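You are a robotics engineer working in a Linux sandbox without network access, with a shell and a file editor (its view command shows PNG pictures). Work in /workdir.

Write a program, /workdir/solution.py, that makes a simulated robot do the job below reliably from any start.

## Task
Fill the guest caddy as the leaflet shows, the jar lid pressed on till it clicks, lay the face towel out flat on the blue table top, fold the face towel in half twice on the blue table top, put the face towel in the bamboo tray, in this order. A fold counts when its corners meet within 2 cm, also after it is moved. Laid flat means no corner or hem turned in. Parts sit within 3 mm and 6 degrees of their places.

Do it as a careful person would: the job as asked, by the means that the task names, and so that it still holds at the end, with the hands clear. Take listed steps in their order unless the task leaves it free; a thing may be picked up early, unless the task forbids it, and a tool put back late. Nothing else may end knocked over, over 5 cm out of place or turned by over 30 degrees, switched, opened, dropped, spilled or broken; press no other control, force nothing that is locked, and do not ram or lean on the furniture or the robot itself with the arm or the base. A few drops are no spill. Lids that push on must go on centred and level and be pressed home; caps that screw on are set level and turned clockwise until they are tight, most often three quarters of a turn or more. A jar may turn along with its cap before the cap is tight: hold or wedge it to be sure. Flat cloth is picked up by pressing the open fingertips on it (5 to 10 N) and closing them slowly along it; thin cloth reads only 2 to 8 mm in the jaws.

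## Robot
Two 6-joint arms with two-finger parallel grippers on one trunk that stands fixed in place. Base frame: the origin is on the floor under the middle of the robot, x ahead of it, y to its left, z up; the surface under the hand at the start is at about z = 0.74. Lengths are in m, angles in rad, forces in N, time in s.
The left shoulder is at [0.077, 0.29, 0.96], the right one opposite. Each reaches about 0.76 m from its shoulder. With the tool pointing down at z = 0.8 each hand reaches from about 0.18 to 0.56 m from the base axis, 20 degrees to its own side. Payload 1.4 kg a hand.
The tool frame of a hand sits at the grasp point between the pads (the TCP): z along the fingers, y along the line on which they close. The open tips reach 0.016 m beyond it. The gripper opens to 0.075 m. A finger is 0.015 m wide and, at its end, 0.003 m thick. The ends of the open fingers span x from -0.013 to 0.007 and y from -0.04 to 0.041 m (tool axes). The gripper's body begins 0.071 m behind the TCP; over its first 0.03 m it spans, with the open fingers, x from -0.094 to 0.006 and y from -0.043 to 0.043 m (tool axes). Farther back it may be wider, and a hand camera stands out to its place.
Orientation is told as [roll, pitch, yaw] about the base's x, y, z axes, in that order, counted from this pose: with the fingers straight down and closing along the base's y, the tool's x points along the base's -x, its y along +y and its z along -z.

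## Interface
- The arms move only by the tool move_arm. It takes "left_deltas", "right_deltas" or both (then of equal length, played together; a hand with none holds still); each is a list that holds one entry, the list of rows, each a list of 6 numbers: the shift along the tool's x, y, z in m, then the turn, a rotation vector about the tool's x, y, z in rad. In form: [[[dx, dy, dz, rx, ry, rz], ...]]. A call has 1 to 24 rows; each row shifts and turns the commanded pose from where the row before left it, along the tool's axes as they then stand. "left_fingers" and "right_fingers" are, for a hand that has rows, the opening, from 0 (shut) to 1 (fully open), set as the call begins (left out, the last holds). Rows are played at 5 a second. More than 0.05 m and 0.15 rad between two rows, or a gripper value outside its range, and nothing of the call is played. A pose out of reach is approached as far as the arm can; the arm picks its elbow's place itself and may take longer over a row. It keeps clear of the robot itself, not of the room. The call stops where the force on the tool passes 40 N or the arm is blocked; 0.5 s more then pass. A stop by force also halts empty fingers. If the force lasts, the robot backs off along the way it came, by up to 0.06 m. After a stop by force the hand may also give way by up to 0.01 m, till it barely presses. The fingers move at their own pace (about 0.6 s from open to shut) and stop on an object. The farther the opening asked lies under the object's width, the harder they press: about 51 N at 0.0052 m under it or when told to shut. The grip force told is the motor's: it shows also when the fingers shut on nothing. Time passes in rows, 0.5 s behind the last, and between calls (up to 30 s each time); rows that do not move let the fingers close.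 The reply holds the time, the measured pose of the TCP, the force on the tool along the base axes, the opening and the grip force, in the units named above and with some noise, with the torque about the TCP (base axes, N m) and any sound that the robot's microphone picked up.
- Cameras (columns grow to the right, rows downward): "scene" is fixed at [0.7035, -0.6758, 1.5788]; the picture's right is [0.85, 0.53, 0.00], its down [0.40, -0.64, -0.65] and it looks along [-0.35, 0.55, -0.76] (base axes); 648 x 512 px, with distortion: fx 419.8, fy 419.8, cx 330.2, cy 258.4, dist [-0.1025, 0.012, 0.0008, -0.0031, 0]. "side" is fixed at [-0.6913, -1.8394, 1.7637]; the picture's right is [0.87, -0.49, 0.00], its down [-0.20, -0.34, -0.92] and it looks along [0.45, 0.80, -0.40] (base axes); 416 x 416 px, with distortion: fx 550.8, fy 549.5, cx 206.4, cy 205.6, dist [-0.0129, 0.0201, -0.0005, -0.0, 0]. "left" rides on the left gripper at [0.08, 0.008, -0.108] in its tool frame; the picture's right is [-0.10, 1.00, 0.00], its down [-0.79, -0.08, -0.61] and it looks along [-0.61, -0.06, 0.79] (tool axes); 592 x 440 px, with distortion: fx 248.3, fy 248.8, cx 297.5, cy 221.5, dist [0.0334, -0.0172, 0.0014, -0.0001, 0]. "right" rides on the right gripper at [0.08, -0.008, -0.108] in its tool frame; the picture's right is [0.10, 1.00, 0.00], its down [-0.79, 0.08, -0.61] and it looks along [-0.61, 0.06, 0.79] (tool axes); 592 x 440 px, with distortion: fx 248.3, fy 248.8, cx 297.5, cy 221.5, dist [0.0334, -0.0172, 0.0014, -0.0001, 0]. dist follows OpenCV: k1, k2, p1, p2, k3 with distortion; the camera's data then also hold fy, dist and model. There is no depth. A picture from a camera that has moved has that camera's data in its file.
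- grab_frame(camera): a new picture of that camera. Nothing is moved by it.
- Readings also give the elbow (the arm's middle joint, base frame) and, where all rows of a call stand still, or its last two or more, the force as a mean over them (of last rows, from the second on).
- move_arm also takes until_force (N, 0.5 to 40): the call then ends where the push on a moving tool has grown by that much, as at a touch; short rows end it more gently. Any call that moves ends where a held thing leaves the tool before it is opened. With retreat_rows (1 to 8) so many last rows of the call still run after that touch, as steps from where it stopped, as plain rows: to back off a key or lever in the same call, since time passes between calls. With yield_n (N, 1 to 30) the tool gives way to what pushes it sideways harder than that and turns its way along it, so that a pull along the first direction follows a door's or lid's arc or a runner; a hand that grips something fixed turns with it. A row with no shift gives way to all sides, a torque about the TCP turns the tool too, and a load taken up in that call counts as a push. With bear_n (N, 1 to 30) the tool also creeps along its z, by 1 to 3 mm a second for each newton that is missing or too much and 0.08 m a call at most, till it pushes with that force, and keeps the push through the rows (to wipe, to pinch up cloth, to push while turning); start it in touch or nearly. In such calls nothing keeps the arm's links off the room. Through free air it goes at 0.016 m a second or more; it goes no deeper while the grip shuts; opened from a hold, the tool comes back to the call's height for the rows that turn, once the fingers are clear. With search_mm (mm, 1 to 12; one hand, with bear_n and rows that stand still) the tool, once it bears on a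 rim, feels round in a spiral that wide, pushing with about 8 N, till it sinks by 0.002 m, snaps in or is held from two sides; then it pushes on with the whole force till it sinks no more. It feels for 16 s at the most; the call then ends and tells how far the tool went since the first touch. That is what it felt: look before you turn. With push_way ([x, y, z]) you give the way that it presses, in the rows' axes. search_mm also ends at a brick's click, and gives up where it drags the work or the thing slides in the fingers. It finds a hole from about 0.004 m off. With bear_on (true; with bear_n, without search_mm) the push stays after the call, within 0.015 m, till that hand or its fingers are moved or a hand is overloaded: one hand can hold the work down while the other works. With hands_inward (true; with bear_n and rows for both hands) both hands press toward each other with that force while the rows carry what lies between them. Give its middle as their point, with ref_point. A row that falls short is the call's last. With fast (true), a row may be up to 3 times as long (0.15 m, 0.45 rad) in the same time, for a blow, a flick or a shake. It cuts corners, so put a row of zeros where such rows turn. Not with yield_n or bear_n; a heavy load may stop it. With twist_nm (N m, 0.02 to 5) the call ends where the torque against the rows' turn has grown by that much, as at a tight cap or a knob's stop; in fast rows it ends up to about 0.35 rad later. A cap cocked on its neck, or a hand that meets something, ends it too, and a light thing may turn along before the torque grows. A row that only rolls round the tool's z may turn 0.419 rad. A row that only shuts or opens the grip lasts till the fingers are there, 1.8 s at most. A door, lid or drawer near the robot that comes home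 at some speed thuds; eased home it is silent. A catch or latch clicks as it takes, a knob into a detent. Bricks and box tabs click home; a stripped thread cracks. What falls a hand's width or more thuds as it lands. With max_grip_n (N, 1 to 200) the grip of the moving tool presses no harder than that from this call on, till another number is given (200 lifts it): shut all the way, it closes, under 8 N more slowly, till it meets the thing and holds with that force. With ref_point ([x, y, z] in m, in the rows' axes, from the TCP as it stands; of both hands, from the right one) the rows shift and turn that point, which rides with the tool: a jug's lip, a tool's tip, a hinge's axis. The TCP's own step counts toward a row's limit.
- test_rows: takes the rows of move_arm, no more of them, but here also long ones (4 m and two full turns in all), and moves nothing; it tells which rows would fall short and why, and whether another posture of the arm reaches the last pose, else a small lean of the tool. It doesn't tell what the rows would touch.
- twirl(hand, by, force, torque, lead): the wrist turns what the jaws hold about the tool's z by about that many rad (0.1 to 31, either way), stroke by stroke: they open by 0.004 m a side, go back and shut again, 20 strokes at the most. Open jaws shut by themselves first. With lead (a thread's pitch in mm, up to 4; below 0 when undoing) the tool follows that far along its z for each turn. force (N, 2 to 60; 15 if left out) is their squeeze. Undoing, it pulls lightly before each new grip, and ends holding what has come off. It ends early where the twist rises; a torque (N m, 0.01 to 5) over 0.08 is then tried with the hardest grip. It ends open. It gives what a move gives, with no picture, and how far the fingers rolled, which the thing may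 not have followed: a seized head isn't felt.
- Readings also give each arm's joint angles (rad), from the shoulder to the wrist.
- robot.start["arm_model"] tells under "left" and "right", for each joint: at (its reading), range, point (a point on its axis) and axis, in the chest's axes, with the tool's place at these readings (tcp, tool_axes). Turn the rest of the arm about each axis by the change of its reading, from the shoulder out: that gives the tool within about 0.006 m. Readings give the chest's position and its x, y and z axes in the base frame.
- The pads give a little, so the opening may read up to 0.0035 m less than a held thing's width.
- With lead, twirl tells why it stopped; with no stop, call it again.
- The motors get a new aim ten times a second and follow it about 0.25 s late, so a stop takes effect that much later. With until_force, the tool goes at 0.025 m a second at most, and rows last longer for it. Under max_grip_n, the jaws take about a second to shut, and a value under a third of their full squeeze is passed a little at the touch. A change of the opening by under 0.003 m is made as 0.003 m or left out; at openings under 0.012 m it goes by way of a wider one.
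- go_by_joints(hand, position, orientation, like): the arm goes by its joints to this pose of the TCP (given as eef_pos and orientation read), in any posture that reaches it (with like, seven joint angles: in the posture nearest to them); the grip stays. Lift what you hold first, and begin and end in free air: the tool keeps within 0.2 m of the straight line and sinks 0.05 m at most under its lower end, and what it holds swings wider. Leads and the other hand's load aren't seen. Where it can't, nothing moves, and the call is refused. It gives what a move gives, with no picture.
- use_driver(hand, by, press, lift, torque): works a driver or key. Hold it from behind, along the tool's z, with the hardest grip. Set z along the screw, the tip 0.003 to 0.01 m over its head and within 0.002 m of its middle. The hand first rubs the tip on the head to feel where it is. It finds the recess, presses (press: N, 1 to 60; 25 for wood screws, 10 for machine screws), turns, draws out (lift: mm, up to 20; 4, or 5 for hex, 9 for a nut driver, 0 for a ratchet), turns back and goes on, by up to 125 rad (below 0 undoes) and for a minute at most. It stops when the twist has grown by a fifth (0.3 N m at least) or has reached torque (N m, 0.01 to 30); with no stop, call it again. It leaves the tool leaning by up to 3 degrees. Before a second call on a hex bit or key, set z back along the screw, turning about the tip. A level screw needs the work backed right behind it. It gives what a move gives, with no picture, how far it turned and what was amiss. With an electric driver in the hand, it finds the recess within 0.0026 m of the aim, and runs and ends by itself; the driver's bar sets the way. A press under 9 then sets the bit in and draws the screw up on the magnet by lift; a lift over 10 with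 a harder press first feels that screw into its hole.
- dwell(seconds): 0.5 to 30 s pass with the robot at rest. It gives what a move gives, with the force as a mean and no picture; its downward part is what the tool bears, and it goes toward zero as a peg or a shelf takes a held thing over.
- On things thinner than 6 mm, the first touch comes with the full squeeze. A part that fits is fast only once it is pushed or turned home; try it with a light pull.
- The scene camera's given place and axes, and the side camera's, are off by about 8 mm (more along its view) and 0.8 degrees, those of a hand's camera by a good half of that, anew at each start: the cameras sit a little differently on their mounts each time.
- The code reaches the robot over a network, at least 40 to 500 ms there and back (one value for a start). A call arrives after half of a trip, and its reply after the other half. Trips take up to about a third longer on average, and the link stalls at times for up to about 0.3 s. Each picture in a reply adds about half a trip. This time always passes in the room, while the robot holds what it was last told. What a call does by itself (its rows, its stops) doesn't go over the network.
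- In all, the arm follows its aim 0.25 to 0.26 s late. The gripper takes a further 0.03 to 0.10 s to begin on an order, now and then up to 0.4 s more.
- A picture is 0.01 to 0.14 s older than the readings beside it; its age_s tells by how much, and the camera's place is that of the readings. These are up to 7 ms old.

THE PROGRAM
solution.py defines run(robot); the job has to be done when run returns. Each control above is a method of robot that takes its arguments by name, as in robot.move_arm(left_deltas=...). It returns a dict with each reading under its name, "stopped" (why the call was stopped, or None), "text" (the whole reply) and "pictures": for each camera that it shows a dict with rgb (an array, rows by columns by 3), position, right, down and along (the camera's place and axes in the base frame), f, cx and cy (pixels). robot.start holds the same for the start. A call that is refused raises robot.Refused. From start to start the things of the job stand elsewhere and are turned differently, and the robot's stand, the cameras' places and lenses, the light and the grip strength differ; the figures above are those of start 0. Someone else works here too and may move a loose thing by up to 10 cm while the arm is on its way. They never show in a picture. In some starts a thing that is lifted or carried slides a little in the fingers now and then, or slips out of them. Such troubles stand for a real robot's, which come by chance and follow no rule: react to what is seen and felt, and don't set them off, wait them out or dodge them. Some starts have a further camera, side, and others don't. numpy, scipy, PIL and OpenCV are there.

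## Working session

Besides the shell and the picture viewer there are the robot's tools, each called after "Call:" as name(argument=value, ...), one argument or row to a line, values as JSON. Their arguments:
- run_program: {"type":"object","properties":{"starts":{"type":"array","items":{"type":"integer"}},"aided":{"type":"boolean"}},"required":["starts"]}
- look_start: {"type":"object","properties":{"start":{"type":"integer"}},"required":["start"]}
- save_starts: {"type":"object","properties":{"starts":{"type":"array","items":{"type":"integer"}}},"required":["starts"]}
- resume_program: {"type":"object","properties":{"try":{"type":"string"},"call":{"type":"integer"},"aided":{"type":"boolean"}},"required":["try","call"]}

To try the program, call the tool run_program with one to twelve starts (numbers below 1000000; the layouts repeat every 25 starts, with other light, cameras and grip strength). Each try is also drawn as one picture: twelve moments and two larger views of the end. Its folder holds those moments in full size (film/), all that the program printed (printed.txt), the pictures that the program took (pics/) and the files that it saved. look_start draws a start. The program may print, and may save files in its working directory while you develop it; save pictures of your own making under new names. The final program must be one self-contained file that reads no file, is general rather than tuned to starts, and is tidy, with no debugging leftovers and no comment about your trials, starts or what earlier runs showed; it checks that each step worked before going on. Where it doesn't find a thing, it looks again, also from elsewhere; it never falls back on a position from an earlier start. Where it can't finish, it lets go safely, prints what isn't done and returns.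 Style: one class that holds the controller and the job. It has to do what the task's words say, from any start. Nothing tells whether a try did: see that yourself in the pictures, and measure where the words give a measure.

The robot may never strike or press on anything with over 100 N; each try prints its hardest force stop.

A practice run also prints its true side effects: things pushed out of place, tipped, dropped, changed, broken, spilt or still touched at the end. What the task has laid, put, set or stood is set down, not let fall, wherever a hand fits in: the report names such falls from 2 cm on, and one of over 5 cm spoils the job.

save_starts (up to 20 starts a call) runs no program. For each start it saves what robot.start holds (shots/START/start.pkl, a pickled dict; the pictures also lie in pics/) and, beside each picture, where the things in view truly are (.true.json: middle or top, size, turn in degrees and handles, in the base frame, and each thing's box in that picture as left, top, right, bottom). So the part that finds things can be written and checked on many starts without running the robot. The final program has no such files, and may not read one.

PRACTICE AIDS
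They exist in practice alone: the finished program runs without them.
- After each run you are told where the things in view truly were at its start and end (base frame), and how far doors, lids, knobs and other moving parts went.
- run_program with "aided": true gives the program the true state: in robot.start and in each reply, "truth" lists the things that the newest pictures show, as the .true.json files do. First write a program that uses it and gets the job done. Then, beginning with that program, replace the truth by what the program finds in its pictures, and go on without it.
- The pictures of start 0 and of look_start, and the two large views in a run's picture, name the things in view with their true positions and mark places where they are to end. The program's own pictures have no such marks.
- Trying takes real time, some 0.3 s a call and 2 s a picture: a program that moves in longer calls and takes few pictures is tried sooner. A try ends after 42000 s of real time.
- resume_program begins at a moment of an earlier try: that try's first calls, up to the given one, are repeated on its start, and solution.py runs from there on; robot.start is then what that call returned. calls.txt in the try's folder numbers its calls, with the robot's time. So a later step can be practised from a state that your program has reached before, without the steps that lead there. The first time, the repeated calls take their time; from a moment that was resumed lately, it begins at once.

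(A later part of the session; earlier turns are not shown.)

```bash
cd /workdir/dev; cat rs2.py; tail -25 x27r.py | cut -c1-220; cat last.sh; grep -n "CARRY 0" ../runs/076_start{551,676,506}/log.txt | cut -c1-80; sed -n '/STEP f2/,/CARRY 0/p' ../runs/076_start676/log.txt | head -24 | cut -c1-200
```

```text
# rs.py RUN CALL exp.py 'VAR=...' : builds solution.py that goes on from the state saved just before look CALL+1
from lib import *
import base64,zlib,os
r,n,exp=sys.argv[1:4]; n=int(n); D=pickle.load(open(next(f for f in [f'/workdir/runs/{r}/log.pkl']+sorted(glob.glob('/workdir/runs/*_start'+r.split('start')[1]+'/log.pkl'))[::-1] if os.path.exists(f)),'rb')); S=states(r)
st=pickle.loads(S[n+1]); st['arms']=D.get('arms') or GuestCaddyJob(Fake(D['start'])).arms
src=''.join(open(f).read() for f in sorted(glob.glob('/workdir/src/*.py'))+['/workdir/dev/'+x for x in ('harness.py','spy.py','xw.py')])
src+=f'''
import base64, zlib
{sys.argv[4] if len(sys.argv)>4 else ''}
def resumed(robot):
    J = GuestCaddyJob.__new__(GuestCaddyJob); vars(J).update(pickle.loads(zlib.decompress(base64.b64decode({base64.b64encode(zlib.compress(pickle.dumps(st)))!r}))))
    J.robot = robot; _T[1] = {n}; robot.calls += [('none', {{}}, {{}})] * {n}; EXTRA.update(arms=J.arms); return J
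'''+open('/workdir/dev/'+exp).read()
compile(src,'x','exec'); open('/workdir/solution.py','w').write(src)
    cv2.imwrite('shots.png', np.hstack([s[40:400, 130:470, ::-1] for s in SHOTS]))
def shot(J): SHOTS.append(J.robot.grab_frame(camera='right')['pictures']['right']['rgb']); cv2.imwrite('shots.png', np.vstack([np.hstack([s[40:400:2, 130:470:2, ::-1] for s in (SHOTS + [SHOTS[0] * 0] * 8)[i:i + 8]]) for 
def release(J, way, opening, low, path=((.02, .004), (.04, .02), (.05, .06))):
    h = 'right'; t = at(J.tip(h)[:2], TABLE + low); att = {h: J.attitude(h)}
    J.carry({h: [t]}, att, .01, fingers={h: opening}, rest=2); stack(J, 'open'); shot(J)
    J.carry({h: [t + at(f * way, z) for f, z in path]}, att, .009); stack(J, 'free'); shot(J)
def carry4(J, q, spot, bite, beside, length, into=None, roll=.5, low=.022):
    hand, left = 'right', leftwards(q); hanging = 0.15 - length
    J.carry({hand: [J.tip(hand) + at(far * left, height) for far, height in ((0.02, 0.06), (0.07, 0.16 - length), (0.09, 0.2 - length))]},
            {hand: np.array([*spot.attitude[:2], 0.22])}, 0.015, rest=3); stack(J, 'hang')
    end, ahead, floor = q[2] + length * left + beside * turned_left(left), left, 0
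    if into is not None:
        ahead = J.tray_ways()[0]; end = into + (length - 0.08) * ahead + (beside - 0.074) * turned_left(ahead); floor = .005
        AX[:] = turned_left(ahead), ahead; ORDER[1] = into - .1 * ahead - .1 * turned_left(ahead)
    def lead(stations, roll, step, **options):
        J.carry({hand: [at(end + share * hanging * ahead, TABLE + height - .005 + floor) for share, height in stations]}, {hand: np.array([heading(ahead) - np.pi / 2, spot.attitude[1], roll])}, step, **options)
    lead([(1.12, hanging + 0.06)], .3, .02, rest=3)
    lead([(1.12, hanging + 0.03), (0.87, 0.92 * hanging), (0.38, 0.48 * hanging), (0.13, 0.035), (0.0, low + .005)], roll, 0.012); stack(J, 'laid'); shot(J)
    return -ahead
def main(robot):
    J = resumed(robot); STEP[:] = 'x', 0
    cloth = cloth_outline([J.look('right')], QUARTER.level); q = quadrangle(cloth).corners
    AX[1] = leftwards(q); AX[0] = turned_left(AX[1]); stack(J, 'start'); log('corner', im((q[2] - ORDER[1]) @ AX.T))
    exec(DO, globals(), dict(J=J, q=q))
run = tapped(main)
#!/bin/bash
cd /workdir; date +%T; d=$(ls -dt runs/* | head -1); echo $d; grep -vE 'settle|grip|near right' $d/log.txt | sed 's/, /,/g' | grep -vE "^  " | cut -c1-150
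../runs/076_start551/log.txt:56:[112 225] CARRY 0 T0 {'family': 'closed', 'along
../runs/076_start551/log.txt:231:[484 942] CARRY 0 T0 {'family': 'open', 'along'
../runs/076_start676/log.txt:56:[115 212] CARRY 0 T0 {'family': 'closed', 'along
../runs/076_start506/log.txt:55:[117 270] CARRY 0 T0 {'family': 'near', 'along':
../runs/076_start506/log.txt:140:[314 745] CARRY 0 T0 {'family': 'open', 'along'
[93 177] STEP f2 
[95 180] near right [462, -25] [1, -1]
[96 182] settle tries 0 err [-0.1, 0.5, -0.0] from [-0.1, 0.5, -0.0] 
[99 186] f2.s1 [[449, -60, 761], [457, -315, 746], [449, -317, 743], [445, -58, 745]] open 0.47 near [4, 8, 8, 4] wide 259 [75.0, 4.9] [[408, -62, 744]]
[99 186] BITE [38, -53] pitch 0.15
[101 189] f2.c2 [[443, -191, 855], [457, -315, 746], [449, -318, 743], [437, -177, 839]] open 0.32 near [15, 9, 9, 15] wide 142 [75.0, 4.6] []
[102 189] near right [460, -321] [-1, -1]
[104 192] f2.c3 [[447, -309, 773], [457, -318, 746], [449, -321, 743], [441, -291, 765]] open 0.26 near [12, 9, 9, 19] wide 31 [75.0, 4.4] [[404, -300, 763]]
[105 194] settle tries 1 err [0.1, -0.1, 1.4] from [0.4, 2.3, 2.5] 
[106 196] grip [(0.0244, 0.0)]
[108 198] f2.end [[441, -344, 759], [457, -320, 747], [448, -322, 743], [444, -307, 769]] open 0.27 near [23, 9, 9, 16] wide 37 [75.0, 24.4] []
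[114 212] look [[441, -344, 759], [457, -320, 747], [448, -322, 743], [444, -307, 769]] open 0.27 near [23, 9, 9, 16] wide 37 [75.0, 75.0] []
[114 212] see_towel neat [2, 3] seen 1.00 area 0.0222 [[317, -169], [309, -313], [449, -338], [469, -177]] sides [143, 142, 162, 152] missing [9, 0, 6, 10] misfit 7 rag [4, 12, 16] hems [1.6, 1.9, 2.3
[115 212] CARRY 0 T0 {'family': 'closed', 'along': 0.075, 'roll': 0.45, 'drag': 0.012}
```

```bash
cd /workdir/dev; python - <<'E'
from lib import *
for r in ('076_start676','076_start551','076_start506'): print(r,[k for k in states(r) if 100<k<125])
E
cat > x31r.py <<'E'
AX = np.eye(2); ORD = [None]
def stack(J, tag):
    c = tw(J)
    if ORD[0] is None: ORD[0] = np.argsort(c[:, 2]); ORD.append(c[ORD[0][0], :2])
    e = (c[ORD[0], :2] - ORD[1]) @ AX.T
    log('%-8s w%2d f' % (tag, im(norm(e[:, None] - e).max())), im(e[:, 0]), 'o', im(e[:, 1]), 'z', im(c[ORD[0], 2] - TABLE), 'tip', im((J.tip('right')[:2] - ORD[1]) @ AX.T), im(J.tip('right')[2] - TABLE)); return c
SHOTS = []
def shot(J):
    SHOTS.append(J.robot.grab_frame(camera='right')['pictures']['right']['rgb'])
    cv2.imwrite('shots.png', np.vstack([np.hstack([s[60:360, 150:450, ::-1][::-1, ::-1] for s in (SHOTS + [SHOTS[0] * 0] * 4)[i:i + 4]]) for i in range(0, len(SHOTS), 4)]))
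def jog(J, left, which, more, floor=TABLE, opening=0.0, force=2.0, pitch=None):
    "which: 1 pushes along left (o), 0 towards the robot (f)"
    h = 'right'; ahead = -turned_left(left); c = tw(J)[:, :2]
    way, aside, half = (left, ahead, 0.0045 + opening / 2) if which else (-ahead, left, 0.007)
    mid = ((c @ aside).max() + (c @ aside).min()) / 2 + (-0.003 if which else 0.003)
    first, last = (c @ way).min() - half - 0.008, (c @ way).max() - half + more
    spot = J.spot(h, [], at(mid * aside + first * way, floor + 0.001), heading(left) - np.pi / 2, opening=opening, but=['tray'])
    poses = [tip_at(at(mid * aside + far * way, floor + 0.001), tool_axes(*spot.attitude)) for far in (first, last)]
    J.travel({h: raised(poses[0], 0.045)}, opening); J.settle(h, raised(poses[0], 0.012), 0.0015, 2)
    J.move({h: [poses[0]]}, step=0.008, press=force, rest=1); stack(J, 'down')
    q = J.angles(h)
    for _ in range(2):
        p, axes = J.pose(h); want = inverse(J.true_arm(h), at(poses[1][0][:2], p[2]), axes, J.angles(h))[0]
        if norm(p[:2] - poses[1][0][:2]) < 0.002: break
        before, after = J.lead(h, [J.angles(h), want]); change = want - J.angles(h) + 0.7 * (after - before)
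        n = int(norm(p[:2] - poses[1][0][:2]) / 0.006) + 1
        J.play({h: [J.aims[h] + share * change for share in [*np.arange(1, n + 1) / n, 1, 1]]})
    stack(J, 'pushed'); shot(J)
    p, axes = J.pose(h)
    J.move({h: [(p - at(0.008 * way, -0.004), axes), (p - at(0.012 * way, -0.05), axes)]}, step=0.01, rest=2); stack(J, 'free%d' % which); shot(J)
def main(robot):
    J = resumed(robot); STEP[:] = 'x', 0
    cloth = cloth_outline([J.look('right')], QUARTER.level); q = quadrangle(cloth).corners
    AX[1] = left = leftwards(q); AX[0] = -turned_left(AX[1]); stack(J, 'start')
    exec(DO, globals(), dict(J=J, q=q, left=left))
run = tapped(main)
E
cat > do1.txt <<'E'
jog(J, left, 1, 0.0)
jog(J, left, 0, 0.0, opening=0.01)
q = J.put_in_tray(q, None); left = np.array([1., 0]); AX[:] = -turned_left(left), left; ORD[1] = tw(J)[ORD[0][0], :2]; stack(J, 'tray')
jog(J, left, 1, 0.0, TABLE + 0.005)
jog(J, left, 0, 0.0, TABLE + 0.005, opening=0.01)
J.park('right'); J.robot.dwell(seconds=5); stack(J, 'end')
E
python rs2.py 076_start676 112 x31r.py "DO='''$(cat do1.txt)'''"
```

```text
076_start676 [102, 110, 113, 118]
076_start551 [107, 110, 115]
076_start506 [106, 115, 120]
```

Call:
resume_program(
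  try="076_start676",
  call=112,
  aided=true,
)

```text
start 676: the program ran to its end; ended at 212 s after 3 calls; force stops 0; side effects: none; picture: runs/077_start676/film.png
truly, at the start (base frame, m): tooth mug middle [0.414, 0.314, 0.782], turned -97.0 degrees; balm jar middle [0.301, 0.327, 0.767], turned -106.0 degrees; soap dish middle [0.385, 0.088, 0.753], turned -152.0 degrees; lotion bottle middle [0.445, 0.168, 0.784], turned -90.0 degrees; guest soap middle [0.39, 0.394, 0.751], turned -112.0 degrees; jar lid middle [0.341, 0.194, 0.747], turned -49.0 degrees; face towel middle [0.511, -0.2, 0.762], its own corners [[0.58, -0.107, 0.743], [0.553, -0.245, 0.743], [0.546, -0.296, 0.744], [0.394, -0.121, 0.749]], 31% lying open; blue table top top [0.63, -0.12, 0.74], turned -90.0 degrees; bamboo tray top [0.455, -0.47, 0.745], turned -90.0 degrees; guest caddy middle [0.53, 0.19, 0.751], turned -90.0 degrees; bamboo tray middle [0.455, -0.47, 0.751], turned -90.0 degrees
truly, at the end (base frame, m): tooth mug middle [0.414, 0.314, 0.782], turned -97.0 degrees; balm jar middle [0.301, 0.327, 0.767], turned -106.0 degrees; soap dish middle [0.385, 0.088, 0.753], turned -152.0 degrees; lotion bottle middle [0.445, 0.168, 0.784], turned -90.0 degrees; guest soap middle [0.39, 0.394, 0.751], turned -112.0 degrees; jar lid middle [0.341, 0.194, 0.747], turned -49.0 degrees; face towel middle [0.388, -0.25, 0.755], its own corners [[0.441, -0.344, 0.759], [0.457, -0.32, 0.747], [0.448, -0.322, 0.743], [0.444, -0.307, 0.769]], 27% lying open; blue table top top [0.63, -0.12, 0.74], turned -90.0 degrees; bamboo tray top [0.455, -0.47, 0.745], turned -90.0 degrees; bamboo tray middle [0.455, -0.47, 0.751], turned -90.0 degrees
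              ^^^^^^^^^^^^^
AttributeError: 'NoneType' object has no attribute 'attitude'
```

```bash
cd /workdir/dev; cat ../runs/077_start676/log.txt | cut -c1-200 | head; python - <<'E'
from ed import edit
edit('dev/x31r.py',("(c @ way).min() - half - 0.008","(c @ way).min() - half - 0.006"),
("    spot = J.spot(h, [], at(mid * aside + first * way, floor + 0.001), heading(left) - np.pi / 2, opening=opening, but=['tray'])\n",
"""    yaw = heading(left) - np.pi / 2
    spot = Record(attitude=next([yaw, p, 0.0] for p in sorted(PITCHES, key=abs) if J.reaches(h, *[tip_at(at(mid * aside + last * way, floor + z), tool_axes(yaw, p)) for z in (0, 0.05)], opening=0.01)))
"""))
E
python rs2.py 076_start676 112 x31r.py "DO='''$(cat do1.txt)'''"; python -m py_compile ../solution.py && echo ok
```

```text
[114 0] start    w37 f [0, 9, -5, -6] o [0, 3, -23, 14] z [3, 7, 19, 29] tip [-147, -117] 235
[115 0] Traceback (most recent call last):
  File "solution.py", line 2547, in run
    main(tap)
    ~~~~^^^^^
  File "solution.py", line 2725, in main
    exec(DO, globals(), dict(J=J, q=q, left=left))
    ~~~~^^^^^^^^^^^^^^^^^^^^^^^^^^^^^^^^^^^^^^^^^^
  File "<string>", line 1, in <module>
  File "solution.py", line 2708, in jog
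ok
```

Call:
resume_program(
  try="076_start676",
  call=112,
  aided=true,
)

```text
start 676: the program ran to its end; ended at 301 s after 76 calls; force stops 0; side effects: none; picture: runs/078_start676/film.png
truly, at the start (base frame, m): tooth mug middle [0.414, 0.314, 0.782], turned -97.0 degrees; balm jar middle [0.301, 0.327, 0.767], turned -106.0 degrees; soap dish middle [0.385, 0.088, 0.753], turned -152.0 degrees; lotion bottle middle [0.445, 0.168, 0.784], turned -90.0 degrees; guest soap middle [0.39, 0.394, 0.751], turned -112.0 degrees; jar lid middle [0.341, 0.194, 0.747], turned -49.0 degrees; face towel middle [0.511, -0.2, 0.762], its own corners [[0.58, -0.107, 0.743], [0.553, -0.245, 0.743], [0.546, -0.296, 0.744], [0.394, -0.121, 0.749]], 31% lying open; blue table top top [0.63, -0.12, 0.74], turned -90.0 degrees; bamboo tray top [0.455, -0.47, 0.745], turned -90.0 degrees; guest caddy middle [0.53, 0.19, 0.751], turned -90.0 degrees; bamboo tray middle [0.455, -0.47, 0.751], turned -90.0 degrees
truly, at the end (base frame, m): tooth mug middle [0.414, 0.314, 0.782], turned -97.0 degrees; balm jar middle [0.301, 0.327, 0.767], turned -106.0 degrees; soap dish middle [0.385, 0.088, 0.753], turned -152.0 degrees; lotion bottle middle [0.445, 0.168, 0.784], turned -90.0 degrees; guest soap middle [0.39, 0.394, 0.751], turned -112.0 degrees; jar lid middle [0.341, 0.194, 0.747], turned -49.0 degrees; face towel middle [0.457, -0.47, 0.758], its own corners [[0.381, -0.537, 0.757], [0.385, -0.532, 0.748], [0.39, -0.51, 0.748], [0.406, -0.537, 0.761]], 27% lying open; blue table top top [0.63, -0.12, 0.74], turned -90.0 degrees; bamboo tray top [0.458, -0.465, 0.745], turned -90.0 degrees; bamboo tray middle [0.458, -0.465, 0.751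], turned -90.0 degrees; guest caddy middle [0.53, 0.19, 0.751], turned -90.0 degrees
```

```bash
cd /workdir; dev/last.sh | grep -v "tray\.c"
```

```text
21:09:11
runs/078_start676
[114 0] start    w37 f [0,9,-5,-6] o [0,3,-23,14] z [3,7,19,29] tip [-147,-117] 235
[119 218] down     w37 f [0,9,-5,-6] o [0,3,-23,14] z [3,7,19,29] tip [-5,-33] -1
[122 222] pushed   w14 f [-1,7,-8,-4] o [16,23,22,27] z [3,4,23,34] tip [-3,10] -1
[125 224] free1    w27 f [1,9,1,-3] o [6,12,-5,22] z [3,3,24,27] tip [-4,-1] 47
[132 230] down     w27 f [1,9,1,-3] o [6,12,-5,22] z [3,3,24,27] tip [19,11] -1
[135 234] pushed   w29 f [-2,3,-1,-5] o [6,11,-6,23] z [3,3,25,31] tip [10,12] 0
[138 236] free0    w30 f [-1,7,2,-3] o [6,13,-8,22] z [3,3,20,30] tip [22,11] 48
[139 236] STEP tray 
[150 254] tray.s1 [[448,-305,753],[457,-298,748],[431,-308,743],[448,-294,787]] open 0.23 near [11,10,17,10] wide 28 [75.0,12.4] [[394,-275,752]]
[159 270] tray.end [[380,-543,760],[392,-544,748],[388,-516,754],[404,-544,778]] open 0.26 near [12,12,28,12] wide 32 [75.0,55.3] []
[161 270] tray     w32 f [0,28,27,28] o [0,4,-8,16] z [14,8,20,38] tip [-28,-11] 89
[166 276] down     w32 f [0,28,27,28] o [0,4,-7,16] z [14,8,17,38] tip [9,-21] 4
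[169 279] pushed   w38 f [-1,27,26,26] o [13,26,22,40] z [15,10,13,59] tip [9,10] 5
[172 282] free1    w34 f [-1,27,29,29] o [3,3,-5,20] z [9,8,16,32] tip [9,-2] 54
[178 286] down     w34 f [-1,27,28,29] o [3,3,-5,20] z [9,8,17,32] tip [41,11] 13
[181 290] pushed   w26 f [-28,-13,-7,-6] o [6,2,-5,19] z [9,7,14,22] tip [5,10] 5
[184 292] free0    w31 f [-6,16,21,21] o [2,-3,-7,18] z [8,8,17,21] tip [15,11] 54
[188 301] end      w31 f [-6,16,21,21] o [2,-3,-7,18] z [8,8,17,21] tip [-97,-97] 233
```

View /workdir/runs/078_start676/shots.png

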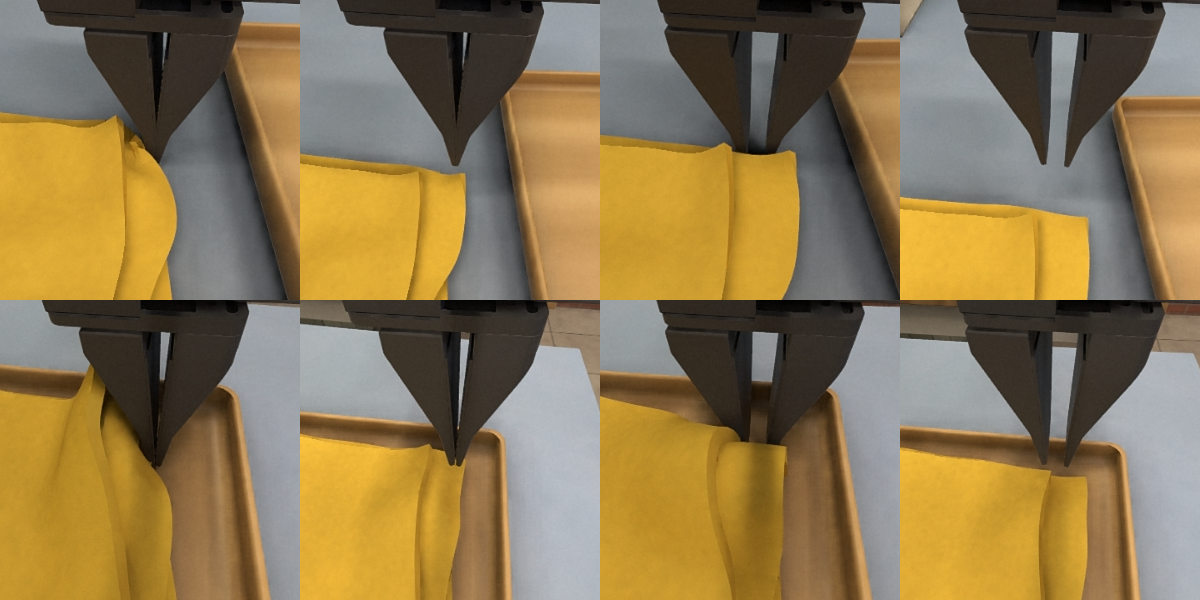

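```bash
cd /workdir/dev; cat seq.sh; ./seq.sh 076 | cut -c1-420; grep -E "see_towel|lay.p1|lay.end|LAY" ../runs/076_start576/log.txt | sed 's/, /,/g' | cut -c1-210 | head -60
```

```text
#!/bin/bash
# seq.sh RUN: one line per start with the steps and how open the towel lay after each
for d in /workdir/runs/${1}_start*; do echo -n "${d##*start}: "; grep -E '^\[[0-9]+ [0-9]+\] ([a-z0-9]+\.end|END|TROUBLE [a-z0-9]+ )' $d/log.txt | grep -v 'TROUBLE in' | sed -E 's/^\[([0-9]+) [0-9]+\] (f2|tray)\.end .*wide ([0-9]+).*/\2@\1(w\3)/; s/^\[([0-9]+) [0-9]+\] f1\.end .*near \[([0-9, ]+)\].*/f1@\1(\2)/; s/^\[([0-9]+) [0-9]+\] ([a-z0-9]+)\.end .*open ([0-9.]+) .*/\2@\1(\3)/; s/^\[[0-9 ]+\] TROUBLE.*/!/; s/^\[[0-9 ]+\] END.*wide ([0-9]+).*/END(w\1)/; s/, /,/g' | tr '\n' ' '; echo; done
506: lay@35(0.95) lay@63(1.0) f1@93(12,7,7,12) f2@113(w35) carry@137(0.27) down@158(0.38) tug@159(0.38) down@180(0.4) tug@181(0.4) lay@203(0.8) lay@232(1.0) lay@261(1.0) f1@289(12,7,7,12) f2@310(w26) carry@333(0.27) carry@354(0.26) down@380(0.26) tug@381(0.26) lay@408(0.49) 
515: lay@39(0.99) lay@64(1.0) f1@91(7,11,11,7) f2@112(w27) carry@135(0.25) carry@157(0.25) carry@183(0.27) carry@209(0.27) carry@235(0.27) carry@262(0.25) down@281(0.4) tug@282(0.4) lay@313(0.62) lay@340(1.0) f1@369(41,20,20,41) down@392(0.45) tug@393(0.45) lay@420(0.58) lay@458(0.53) 
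526: down@33(0.74) tug@34(0.74) lay@58(0.99) lay@95(0.86) lay@126(1.0) f1@153(6,9,9,6) f2@175(w20) carry@209(0.27) carry@236(0.27) carry@262(0.27) carry@289(0.24) carry@316(0.23) carry@343(0.24) down@364(0.28) tug@365(0.28) down@387(0.29) tug@388(0.29) down@413(0.52) tug@414(0.52) lay@445(0.8) lay@482(1.0) f1@512(8,8,8,8) f2@533(w16) ! down@550(0.27) carry@551(0.27) 
531: lay@42(0.95) lay@68(1.0) f1@94(19,12,12,19) f2@113(w25) ! down@127(0.27) carry@128(0.27) ! down@148(0.28) carry@149(0.28) down@176(0.4) tug@177(0.4) lay@203(0.61) lay@238(1.0) f1@267(7,7,7,7) f2@289(w23) down@310(0.34) tug@311(0.34) lay@340(0.62) lay@371(0.95) lay@400(1.0) f1@429(7,7,5,5) f2@450(w20) carry@472(0.27) carry@495(0.28) carry@518(0.28) carry@543(0.26) carry@564(0.28) carry@590(0.27) 
540: lay@36(1.0) lay@66(1.0) f1@94(41,28,28,41) down@128(0.52) tug@129(0.52) lay@153(0.62) lay@180(1.0) f1@207(8,6,6,8) f2@227(w27) carry@254(0.26) carry@275(0.26) carry@296(0.27) down@317(0.48) tug@318(0.48) lay@342(0.62) lay@365(0.99) f1@397(17,15,15,17) down@429(0.36) tug@430(0.36) lay@452(0.53) lay@481(0.84) 
551: down@33(0.71) tug@34(0.71) lay@59(0.98) f1@85(5,9,9,5) f2@105(w27) carry@132(0.26) ! down@151(0.28) carry@152(0.28) ! down@166(0.27) carry@167(0.27) ! down@181(0.27) carry@182(0.27) carry@205(0.26) carry@227(0.26) down@244(0.6) tug@245(0.6) down@266(0.48) tug@267(0.48) lay@288(0.65) lay@315(0.95) lay@342(0.89) lay@371(0.99) lay@405(0.9) lay@430(1.0) f1@457(7,5,5,7) f2@477(w24) carry@503(0.27) ! down@524(0.28) ca
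565: lay@63(0.99) lay@90(0.99) f1@117(6,11,11,6) f2@139(w26) down@160(0.36) tug@161(0.36) lay@189(0.55) lay@219(0.79) down@244(0.45) tug@245(0.45) lay@271(1.0) f1@298(22,22,35,35) down@321(0.45) tug@322(0.45) lay@349(0.76) lay@376(0.99) f1@406(8,9,9,8) f2@430(w26) ! down@447(0.27) carry@448(0.27) ! down@470(0.27) carry@471(0.27) carry@493(0.26) carry@516(0.24) carry@543(0.27) carry@566(0.28) down@589(0.54) tug@590(0.
576: lay@38(0.51) lay@64(0.88) lay@90(1.0) lay@120(1.0) lay@153(0.87) lay@177(1.0) lay@212(1.0) lay@243(1.0) lay@280(1.0) down@304(0.35) tug@305(0.35) lay@330(0.74) lay@357(1.0) lay@386(1.0) lay@412(1.0) lay@438(1.0) lay@470(0.99) 
601: lay@39(0.64) lay@67(0.99) lay@96(0.99) lay@125(0.87) lay@154(1.0) lay@182(1.0) f1@209(16,16,9,9) f2@229(w24) carry@252(0.26) ! down@273(0.27) carry@274(0.27) carry@297(0.26) ! down@317(0.27) carry@318(0.27) carry@341(0.28) carry@368(0.28) down@391(0.38) tug@392(0.38) ! lay@420(0.18) down@424(0.22) down@448(0.44) tug@449(0.44) lay@479(0.5) lay@508(1.0) ! f1@533(279,279,252,252) down@536(0.92) 
626: lay@36(0.87) lay@62(0.86) lay@92(1.0) f1@120(8,7,7,8) f2@140(w18) ! down@156(0.27) carry@157(0.27) ! down@174(0.27) carry@175(0.27) carry@198(0.27) carry@225(0.28) down@247(0.43) tug@248(0.43) lay@283(0.84) lay@316(0.89) lay@349(1.0) ! f1@374(251,280,280,251) down@377(0.94) lay@401(0.99) f1@429(6,12,12,6) f2@450(w21) carry@473(0.26) carry@496(0.27) ! down@516(0.26) carry@517(0.26) 
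651: lay@38(0.97) lay@67(0.99) lay@103(0.92) lay@130(1.0) f1@155(4,8,8,4) f2@173(w22) carry@200(0.26) ! down@220(0.27) carry@221(0.27) carry@244(0.26) ! down@265(0.26) carry@266(0.26) carry@293(0.29) carry@320(0.28) down@345(0.43) tug@346(0.43) down@368(0.35) tug@369(0.35) lay@393(0.94) lay@421(1.0) lay@446(1.0) f1@471(7,7,6,6) f2@492(w30) ! down@511(0.29) carry@512(0.29) 
676: down@35(0.69) tug@36(0.69) lay@63(1.0) f1@89(8,9,9,8) f2@108(w37) carry@133(0.27) ! down@150(0.27) carry@151(0.27) ! down@167(0.28) carry@168(0.28) carry@191(0.27) ! down@205(0.26) carry@206(0.26) carry@228(0.27) down@246(0.24) tug@247(0.24) ! tug@257(0.24) down@260(0.24) down@279(0.29) tug@280(0.29) down@303(0.3) tug@304(0.3) down@326(0.38) tug@327(0.38) down@355(0.4) tug@356(0.4) lay@384(0.29) lay@412(0.28) do
[21 36] see_towel neat [] seen 1.00 area 0.0263 [[365,-129],[434,-277],[590,-267],[598,-152]] sides [163,156,115,234] missing [27,19,12,4] misfit 32 rag [33,69,30] hems [0.6,2.0,2.1]
[21 36] LAY {'left': ([405,-141],[-1.72,0.45,0.0],[-1.59,0.0]),'right': ([536,-277],[1.36,0.0,0.0],[-0.01,0.0])}
[31 56] lay.p1 [[581,-109,745],[563,-247,743],[532,-293,761],[405,-119,750]] open 0.31 near [139,55,55,176] wide 215 [4.4,3.8] [[403,-134,753],[535,-284,758]]
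[38 75] lay.end [[530,-172,743],[446,-307,743],[294,-266,743],[299,-14,743]] open 0.51 near [159,157,157,252] wide 328 [29.8,30.0] []
[48 99] see_towel neat [] seen 1.00 area 0.0410 [[289,2],[304,-249],[437,-320],[520,-175]] sides [252,150,167,291] missing [21,6,10,4] misfit 27 rag [33,32,3] hems [0.2,0.7,2.0]
[48 99] LAY {'left': ([307,-32],[-0.34,0.0,0.0],[-1.59,0.0]),'right': ([508,-176],[0.96,0.0,0.0],[-0.01,0.0])}
[57 113] lay.p1 [[515,-163,754],[448,-300,744],[294,-266,743],[316,-36,776]] open 0.54 near [153,153,158,231] wide 295 [2.7,4.0] [[308,-34,757],[507,-175,757]]
[64 132] lay.end [[302,-285,762],[517,-333,749],[573,-43,743],[315,-13,782]] open 0.88 near [220,220,260,260] wide 378 [29.5,29.8] []
[74 154] see_towel neat [] seen 1.00 area 0.0734 [[322,-2],[274,-281],[521,-333],[572,-43]] sides [284,252,295,254] missing [1,2,6,4] misfit 10 rag [6,8,9] hems [0.0,0.0,0.5]
[74 154] LAY {'left': ([556,-56],[-0.21,0.6,0.0],[0.01,0.0]),'right': ([506,-316],[1.37,0.0,0.0],[1.59,0.0])}
[83 171] lay.p1 [[318,-291,763],[506,-322,757],[566,-67,749],[325,-13,782]] open 0.83 near [191,191,247,247] wide 358 [3.6,4.2] [[565,-67,757],[507,-317,757]]
[90 190] lay.end [[574,-241,743],[281,-291,744],[221,-18,753],[504,48,743]] open 1.0 near [297,280,280,291] wide 418 [29.5,29.8] []
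[100 212] see_towel neat [0] seen 1.00 area 0.0843 [[221,-13],[285,-295],[572,-237],[505,46]] sides [289,293,291,291] missing [8,6,4,4] misfit 6 rag [8,5,7] hems [0.0,0.0,0.0]
[100 212] LAY {'left': ([492,30],[-1.36,0.15,0.0],[-1.59,0.0]),'right': ([554,-226],[1.77,0.0,0.0],[1.59,0.0])}
[114 235] lay.p1 [[558,-243,755],[302,-294,743],[242,-6,749],[491,45,761]] open 0.92 near [261,261,254,254] wide 395 [2.9,4.0] [[495,29,758],[555,-236,756]]
[120 252] lay.end [[280,-287,747],[575,-294,743],[581,2,743],[310,-8,743]] open 1.0 near [281,295,271,271] wide 417 [29.6,29.6] []
[131 276] see_towel neat [] seen 1.00 area 0.0833 [[299,6],[280,-286],[575,-292],[577,-1]] sides [292,295,291,278] missing [11,1,6,4] misfit 8 rag [6,9,6] hems [0.0,0.0,1.3]
[131 276] LAY {'left': ([561,-14],[0.03,0.6,0.0],[0.01,0.0]),'right': ([558,-277],[1.57,0.0,0.0],[1.59,0.0])}
[146 296] lay.p1 [[298,-292,745],[558,-284,757],[583,-22,752],[311,-9,743]] open 0.93 near [260,260,263,272] wide 393 [3.6,4.0] [[577,-23,758],[558,-283,757]]
[153 316] lay.end [[574,-239,743],[329,-286,773],[310,-1,750],[491,29,750]] open 0.87 near [249,249,183,183] wide 355 [29.6,29.6] []
[163 339] see_towel neat [] seen 1.00 area 0.0734 [[272,-6],[315,-294],[574,-239],[504,47]] sides [291,265,294,238] missing [3,4,5,12] misfit 8 rag [7,6,19] hems [0.0,0.4,1.8]
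[163 339] LAY {'left': ([481,27],[-1.01,0.15,0.0],[-1.59,0.0]),'right': ([555,-227],[1.81,0.0,0.0],[1.59,0.0])}
[171 354] lay.p1 [[555,-241,753],[348,-282,772],[296,-4,779],[488,12,758]] open 0.82 near [211,211,193,193] wide 351 [3.2,4.0] [[480,25,755],[553,-233,752]]
[177 371] lay.end [[276,-286,746],[570,-291,743],[578,6,743],[297,-10,743]] open 1.0 near [277,294,281,277] wide 420 [29.6,29.6] []
[188 395] see_towel neat [] seen 1.00 area 0.0852 [[286,7],[278,-286],[570,-290],[577,3]] sides [294,292,292,292] missing [15,1,4,4] misfit 11 rag [6,8,5] hems [0.0,0.0]
[188 395] LAY {'left': ([562,-11],[0.02,0.6,0.0],[0.01,0.0]),'right': ([555,-275],[1.57,0.0,0.0],[1.59,0.0])}
[205 417] lay.p1 [[297,-291,746],[555,-284,754],[577,-19,748],[305,-9,743]] open 0.94 near [258,258,266,272] wide 390 [3.4,4.0] [[572,-20,756],[555,-280,754]]
[212 441] lay.end [[571,-237,743],[280,-298,745],[219,-20,720],[486,30,751]] open 1.0 near [280,285,272,272] wide 414 [30.4,29.6] []
[222 461] see_towel neat [] seen 1.00 area 0.0844 [[217,-19],[281,-299],[569,-237],[499,49]] sides [287,294,294,291] missing [14,5,6,13] misfit 10 rag [8,7,19] hems [0.0,1.5,1.7]
[222 461] LAY {'left': ([476,28],[-0.99,0.15,0.0],[-1.59,0.0]),'right': ([548,-226],[1.81,0.0,0.0],[1.59,0.0])}
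[237 482] lay.p1 [[550,-240,752],[296,-298,744],[226,-10,739],[485,16,754]] open 0.96 near [261,261,260,260] wide 397 [3.0,4.2] [[473,24,756],[548,-233,752]]
[243 500] lay.end [[275,-285,745],[571,-278,743],[563,18,743],[284,-8,743]] open 1.0 near [277,296,280,277] wide 418 [29.8,29.8] []
[254 524] see_towel neat [] seen 1.00 area 0.0853 [[271,8],[277,-285],[570,-278],[562,15]] sides [293,294,293,291] missing [14,2,5,4] misfit 9 rag [8,7,6] hems [0.0,0.0]
[254 524] LAY {'left': ([547,1],[-1.51,0.6,0.0],[-1.59,0.0]),'right': ([554,-264],[1.62,0.0,0.0],[1.59,0.0])}
[273 549] lay.p1 [[293,-288,745],[551,-279,750],[544,17,749],[297,-6,743]] open 0.94 near [258,258,248,248] wide 395 [3.4,4.0] [[545,8,752],[550,-272,751]]
[280 568] lay.end [[574,-302,743],[278,-292,744],[287,0,750],[567,-22,750]] open 1.0 near [280,292,281,280] wide 417 [30.2,29.6] []
[291 592] see_towel neat [] seen 1.00 area 0.0854 [[289,-1],[279,-290],[574,-301],[581,-9]] sides [289,295,292,293] missing [1,0,5,12] misfit 9 rag [5,8,19] hems [0.0,0.0]
[311 632] see_towel neat [] seen 1.00 area 0.0274 [[446,35],[226,-367],[431,-191],[490,-67]] sides [458,269,138,111] missing [46,82,25,10] misfit 29 rag  hems [2.1,2.6,2.6]
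[311 632] LAY {'left': ([409,-51],[-1.21,0.15,0.0],[-1.59,0.0]),'right': ([286,-288],[1.22,0.0,0.0],[1.59,0.0])}
[324 650] lay.p1 [[277,-302,758],[424,-222,743],[405,-41,742],[464,-96,774]] open 0.33 near [167,132,81,81] wide 291 [2.7,4.7] [[422,-31,757],[289,-271,760]]
[330 668] lay.end [[320,-311,747],[543,-249,743],[487,44,743],[374,-45,756]] open 0.74 near [231,231,144,144] wide 392 [30.4,29.6] []
[341 690] see_towel neat [] seen 1.00 area 0.0615 [[317,6],[303,-288],[543,-245],[490,44]] sides [294,244,294,177] missing [1,10,5,6] misfit 19 rag [37,6,7] hems [0.0,0.5,0.9]
[341 690] LAY {'left': ([475,26],[-1.37,0.15,0.0],[-1.59,0.0]),'right': ([524,-237],[1.72,0.0,0.0],[1.59,0.0])}
[351 707] lay.p1 [[336,-311,746],[526,-250,757],[469,41,754],[381,-43,756]] open 0.69 near [200,200,122,122] wide 376 [3.8,4.0] [[473,27,754],[525,-243,754]]
[357 724] lay.end [[579,-302,743],[282,-292,745],[291,1,746],[567,-20,749]] open 1.0 near [282,293,277,277] wide 418 [30.4,29.6] []
[368 748] see_towel neat [] seen 1.00 area 0.0840 [[292,-1],[284,-290],[577,-298],[579,-8]] sides [289,293,290,287] missing [0,0,4,12] misfit 8 rag [4,6,19] hems [0.0,0.0,1.4]
[368 748] LAY {'left': ([303,-14],[-1.66,0.0,0.0],[-1.59,0.0]),'right': ([294,-278],[-1.62,0.0,0.0],[-1.56,0.0])}
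[380 773] lay.p1 [[563,-304,743],[299,-284,776],[304,-8,754],[555,-22,749]] open 0.94 near [265,265,251,251] wide 393 [2.9,2.3] [[303,-16,756],[299,-279,759]]
[386 791] lay.end [[601,-277,743],[304,-286,744],[296,4,747],[571,4,749]] open 1.0 near [283,290,275,275] wide 415 [29.6,30.0] []
[397 817] see_towel neat [] seen 1.00 area 0.0849 [[297,4],[306,-283],[601,-274],[588,19]] sides [286,295,293,292] missing [2,1,2,14] misfit 9 rag [4,4,20] hems [0.0,0.0,1.3]
[397 817] LAY {'left': ([310,-10],[-1.62,0.0,0.0],[-1.59,0.0]),'right': ([317,-271],[0.02,0.0,0.0],[-0.01,0.0])}
[405 833] lay.p1 [[596,-274,743],[306,-268,759],[313,-18,775],[556,5,749]] open 0.96 near [282,250,244,244] wide 382 [2.7,3.8] [[312,-17,758],[314,-265,757]]
[412 851] lay.end [[584,-298,743],[290,-290,743],[288,-3,747],[566,-17,749]] open 1.0 near [282,287,278,278] wide 418 [29.6,29.8] []
[422 874] see_towel neat [] seen 1.00 area 0.0844 [[295,1],[291,-290],[583,-297],[583,-5]] sides [290,292,292,288] missing [3,1,3,14] misfit 10 rag [6,5,22] hems [0.0,0.0,1.4]
[422 874] LAY {'left': ([554,-18],[-1.16,0.45,0.0],[-1.59,0.0]),'right': ([569,-284],[-1.62,0.0,0.0],[-1.56,0.0])}
[432 898] lay.p1 [[566,-296,753],[306,-293,743],[302,2,745],[562,-25,760]] open 0.98 near [260,260,261,261] wide 398 [2.9,4.0] [[552,-12,754],[565,-284,754]]
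[438 915] lay.end [[280,-294,748],[574,-265,748],[544,28,743],[267,-16,743]] open 1.0 near [278,295,280,278] wide 416 [29.6,29.8] []
[449 939] see_towel neat [] seen 1.00 area 0.0852 [[251,-1],[279,-291],[573,-263],[543,25]] sides [291,295,289,294] missing [14,1,3,3] misfit 9 rag [7,5,5] hems [0.0,0.0,1.3]
[449 939] LAY {'left': ([530,10],[-1.51,0.45,0.0],[-1.59,0.0]),'right': ([557,-251],[1.69,0.0,0.0],[1.59,0.0])}
[463 958] lay.p1 [[297,-294,747],[556,-264,754],[527,32,755],[286,-12,743]] open 0.93 near [261,261,245,245] wide 399 [3.4,4.0] [[528,16,755],[555,-257,754]]
```

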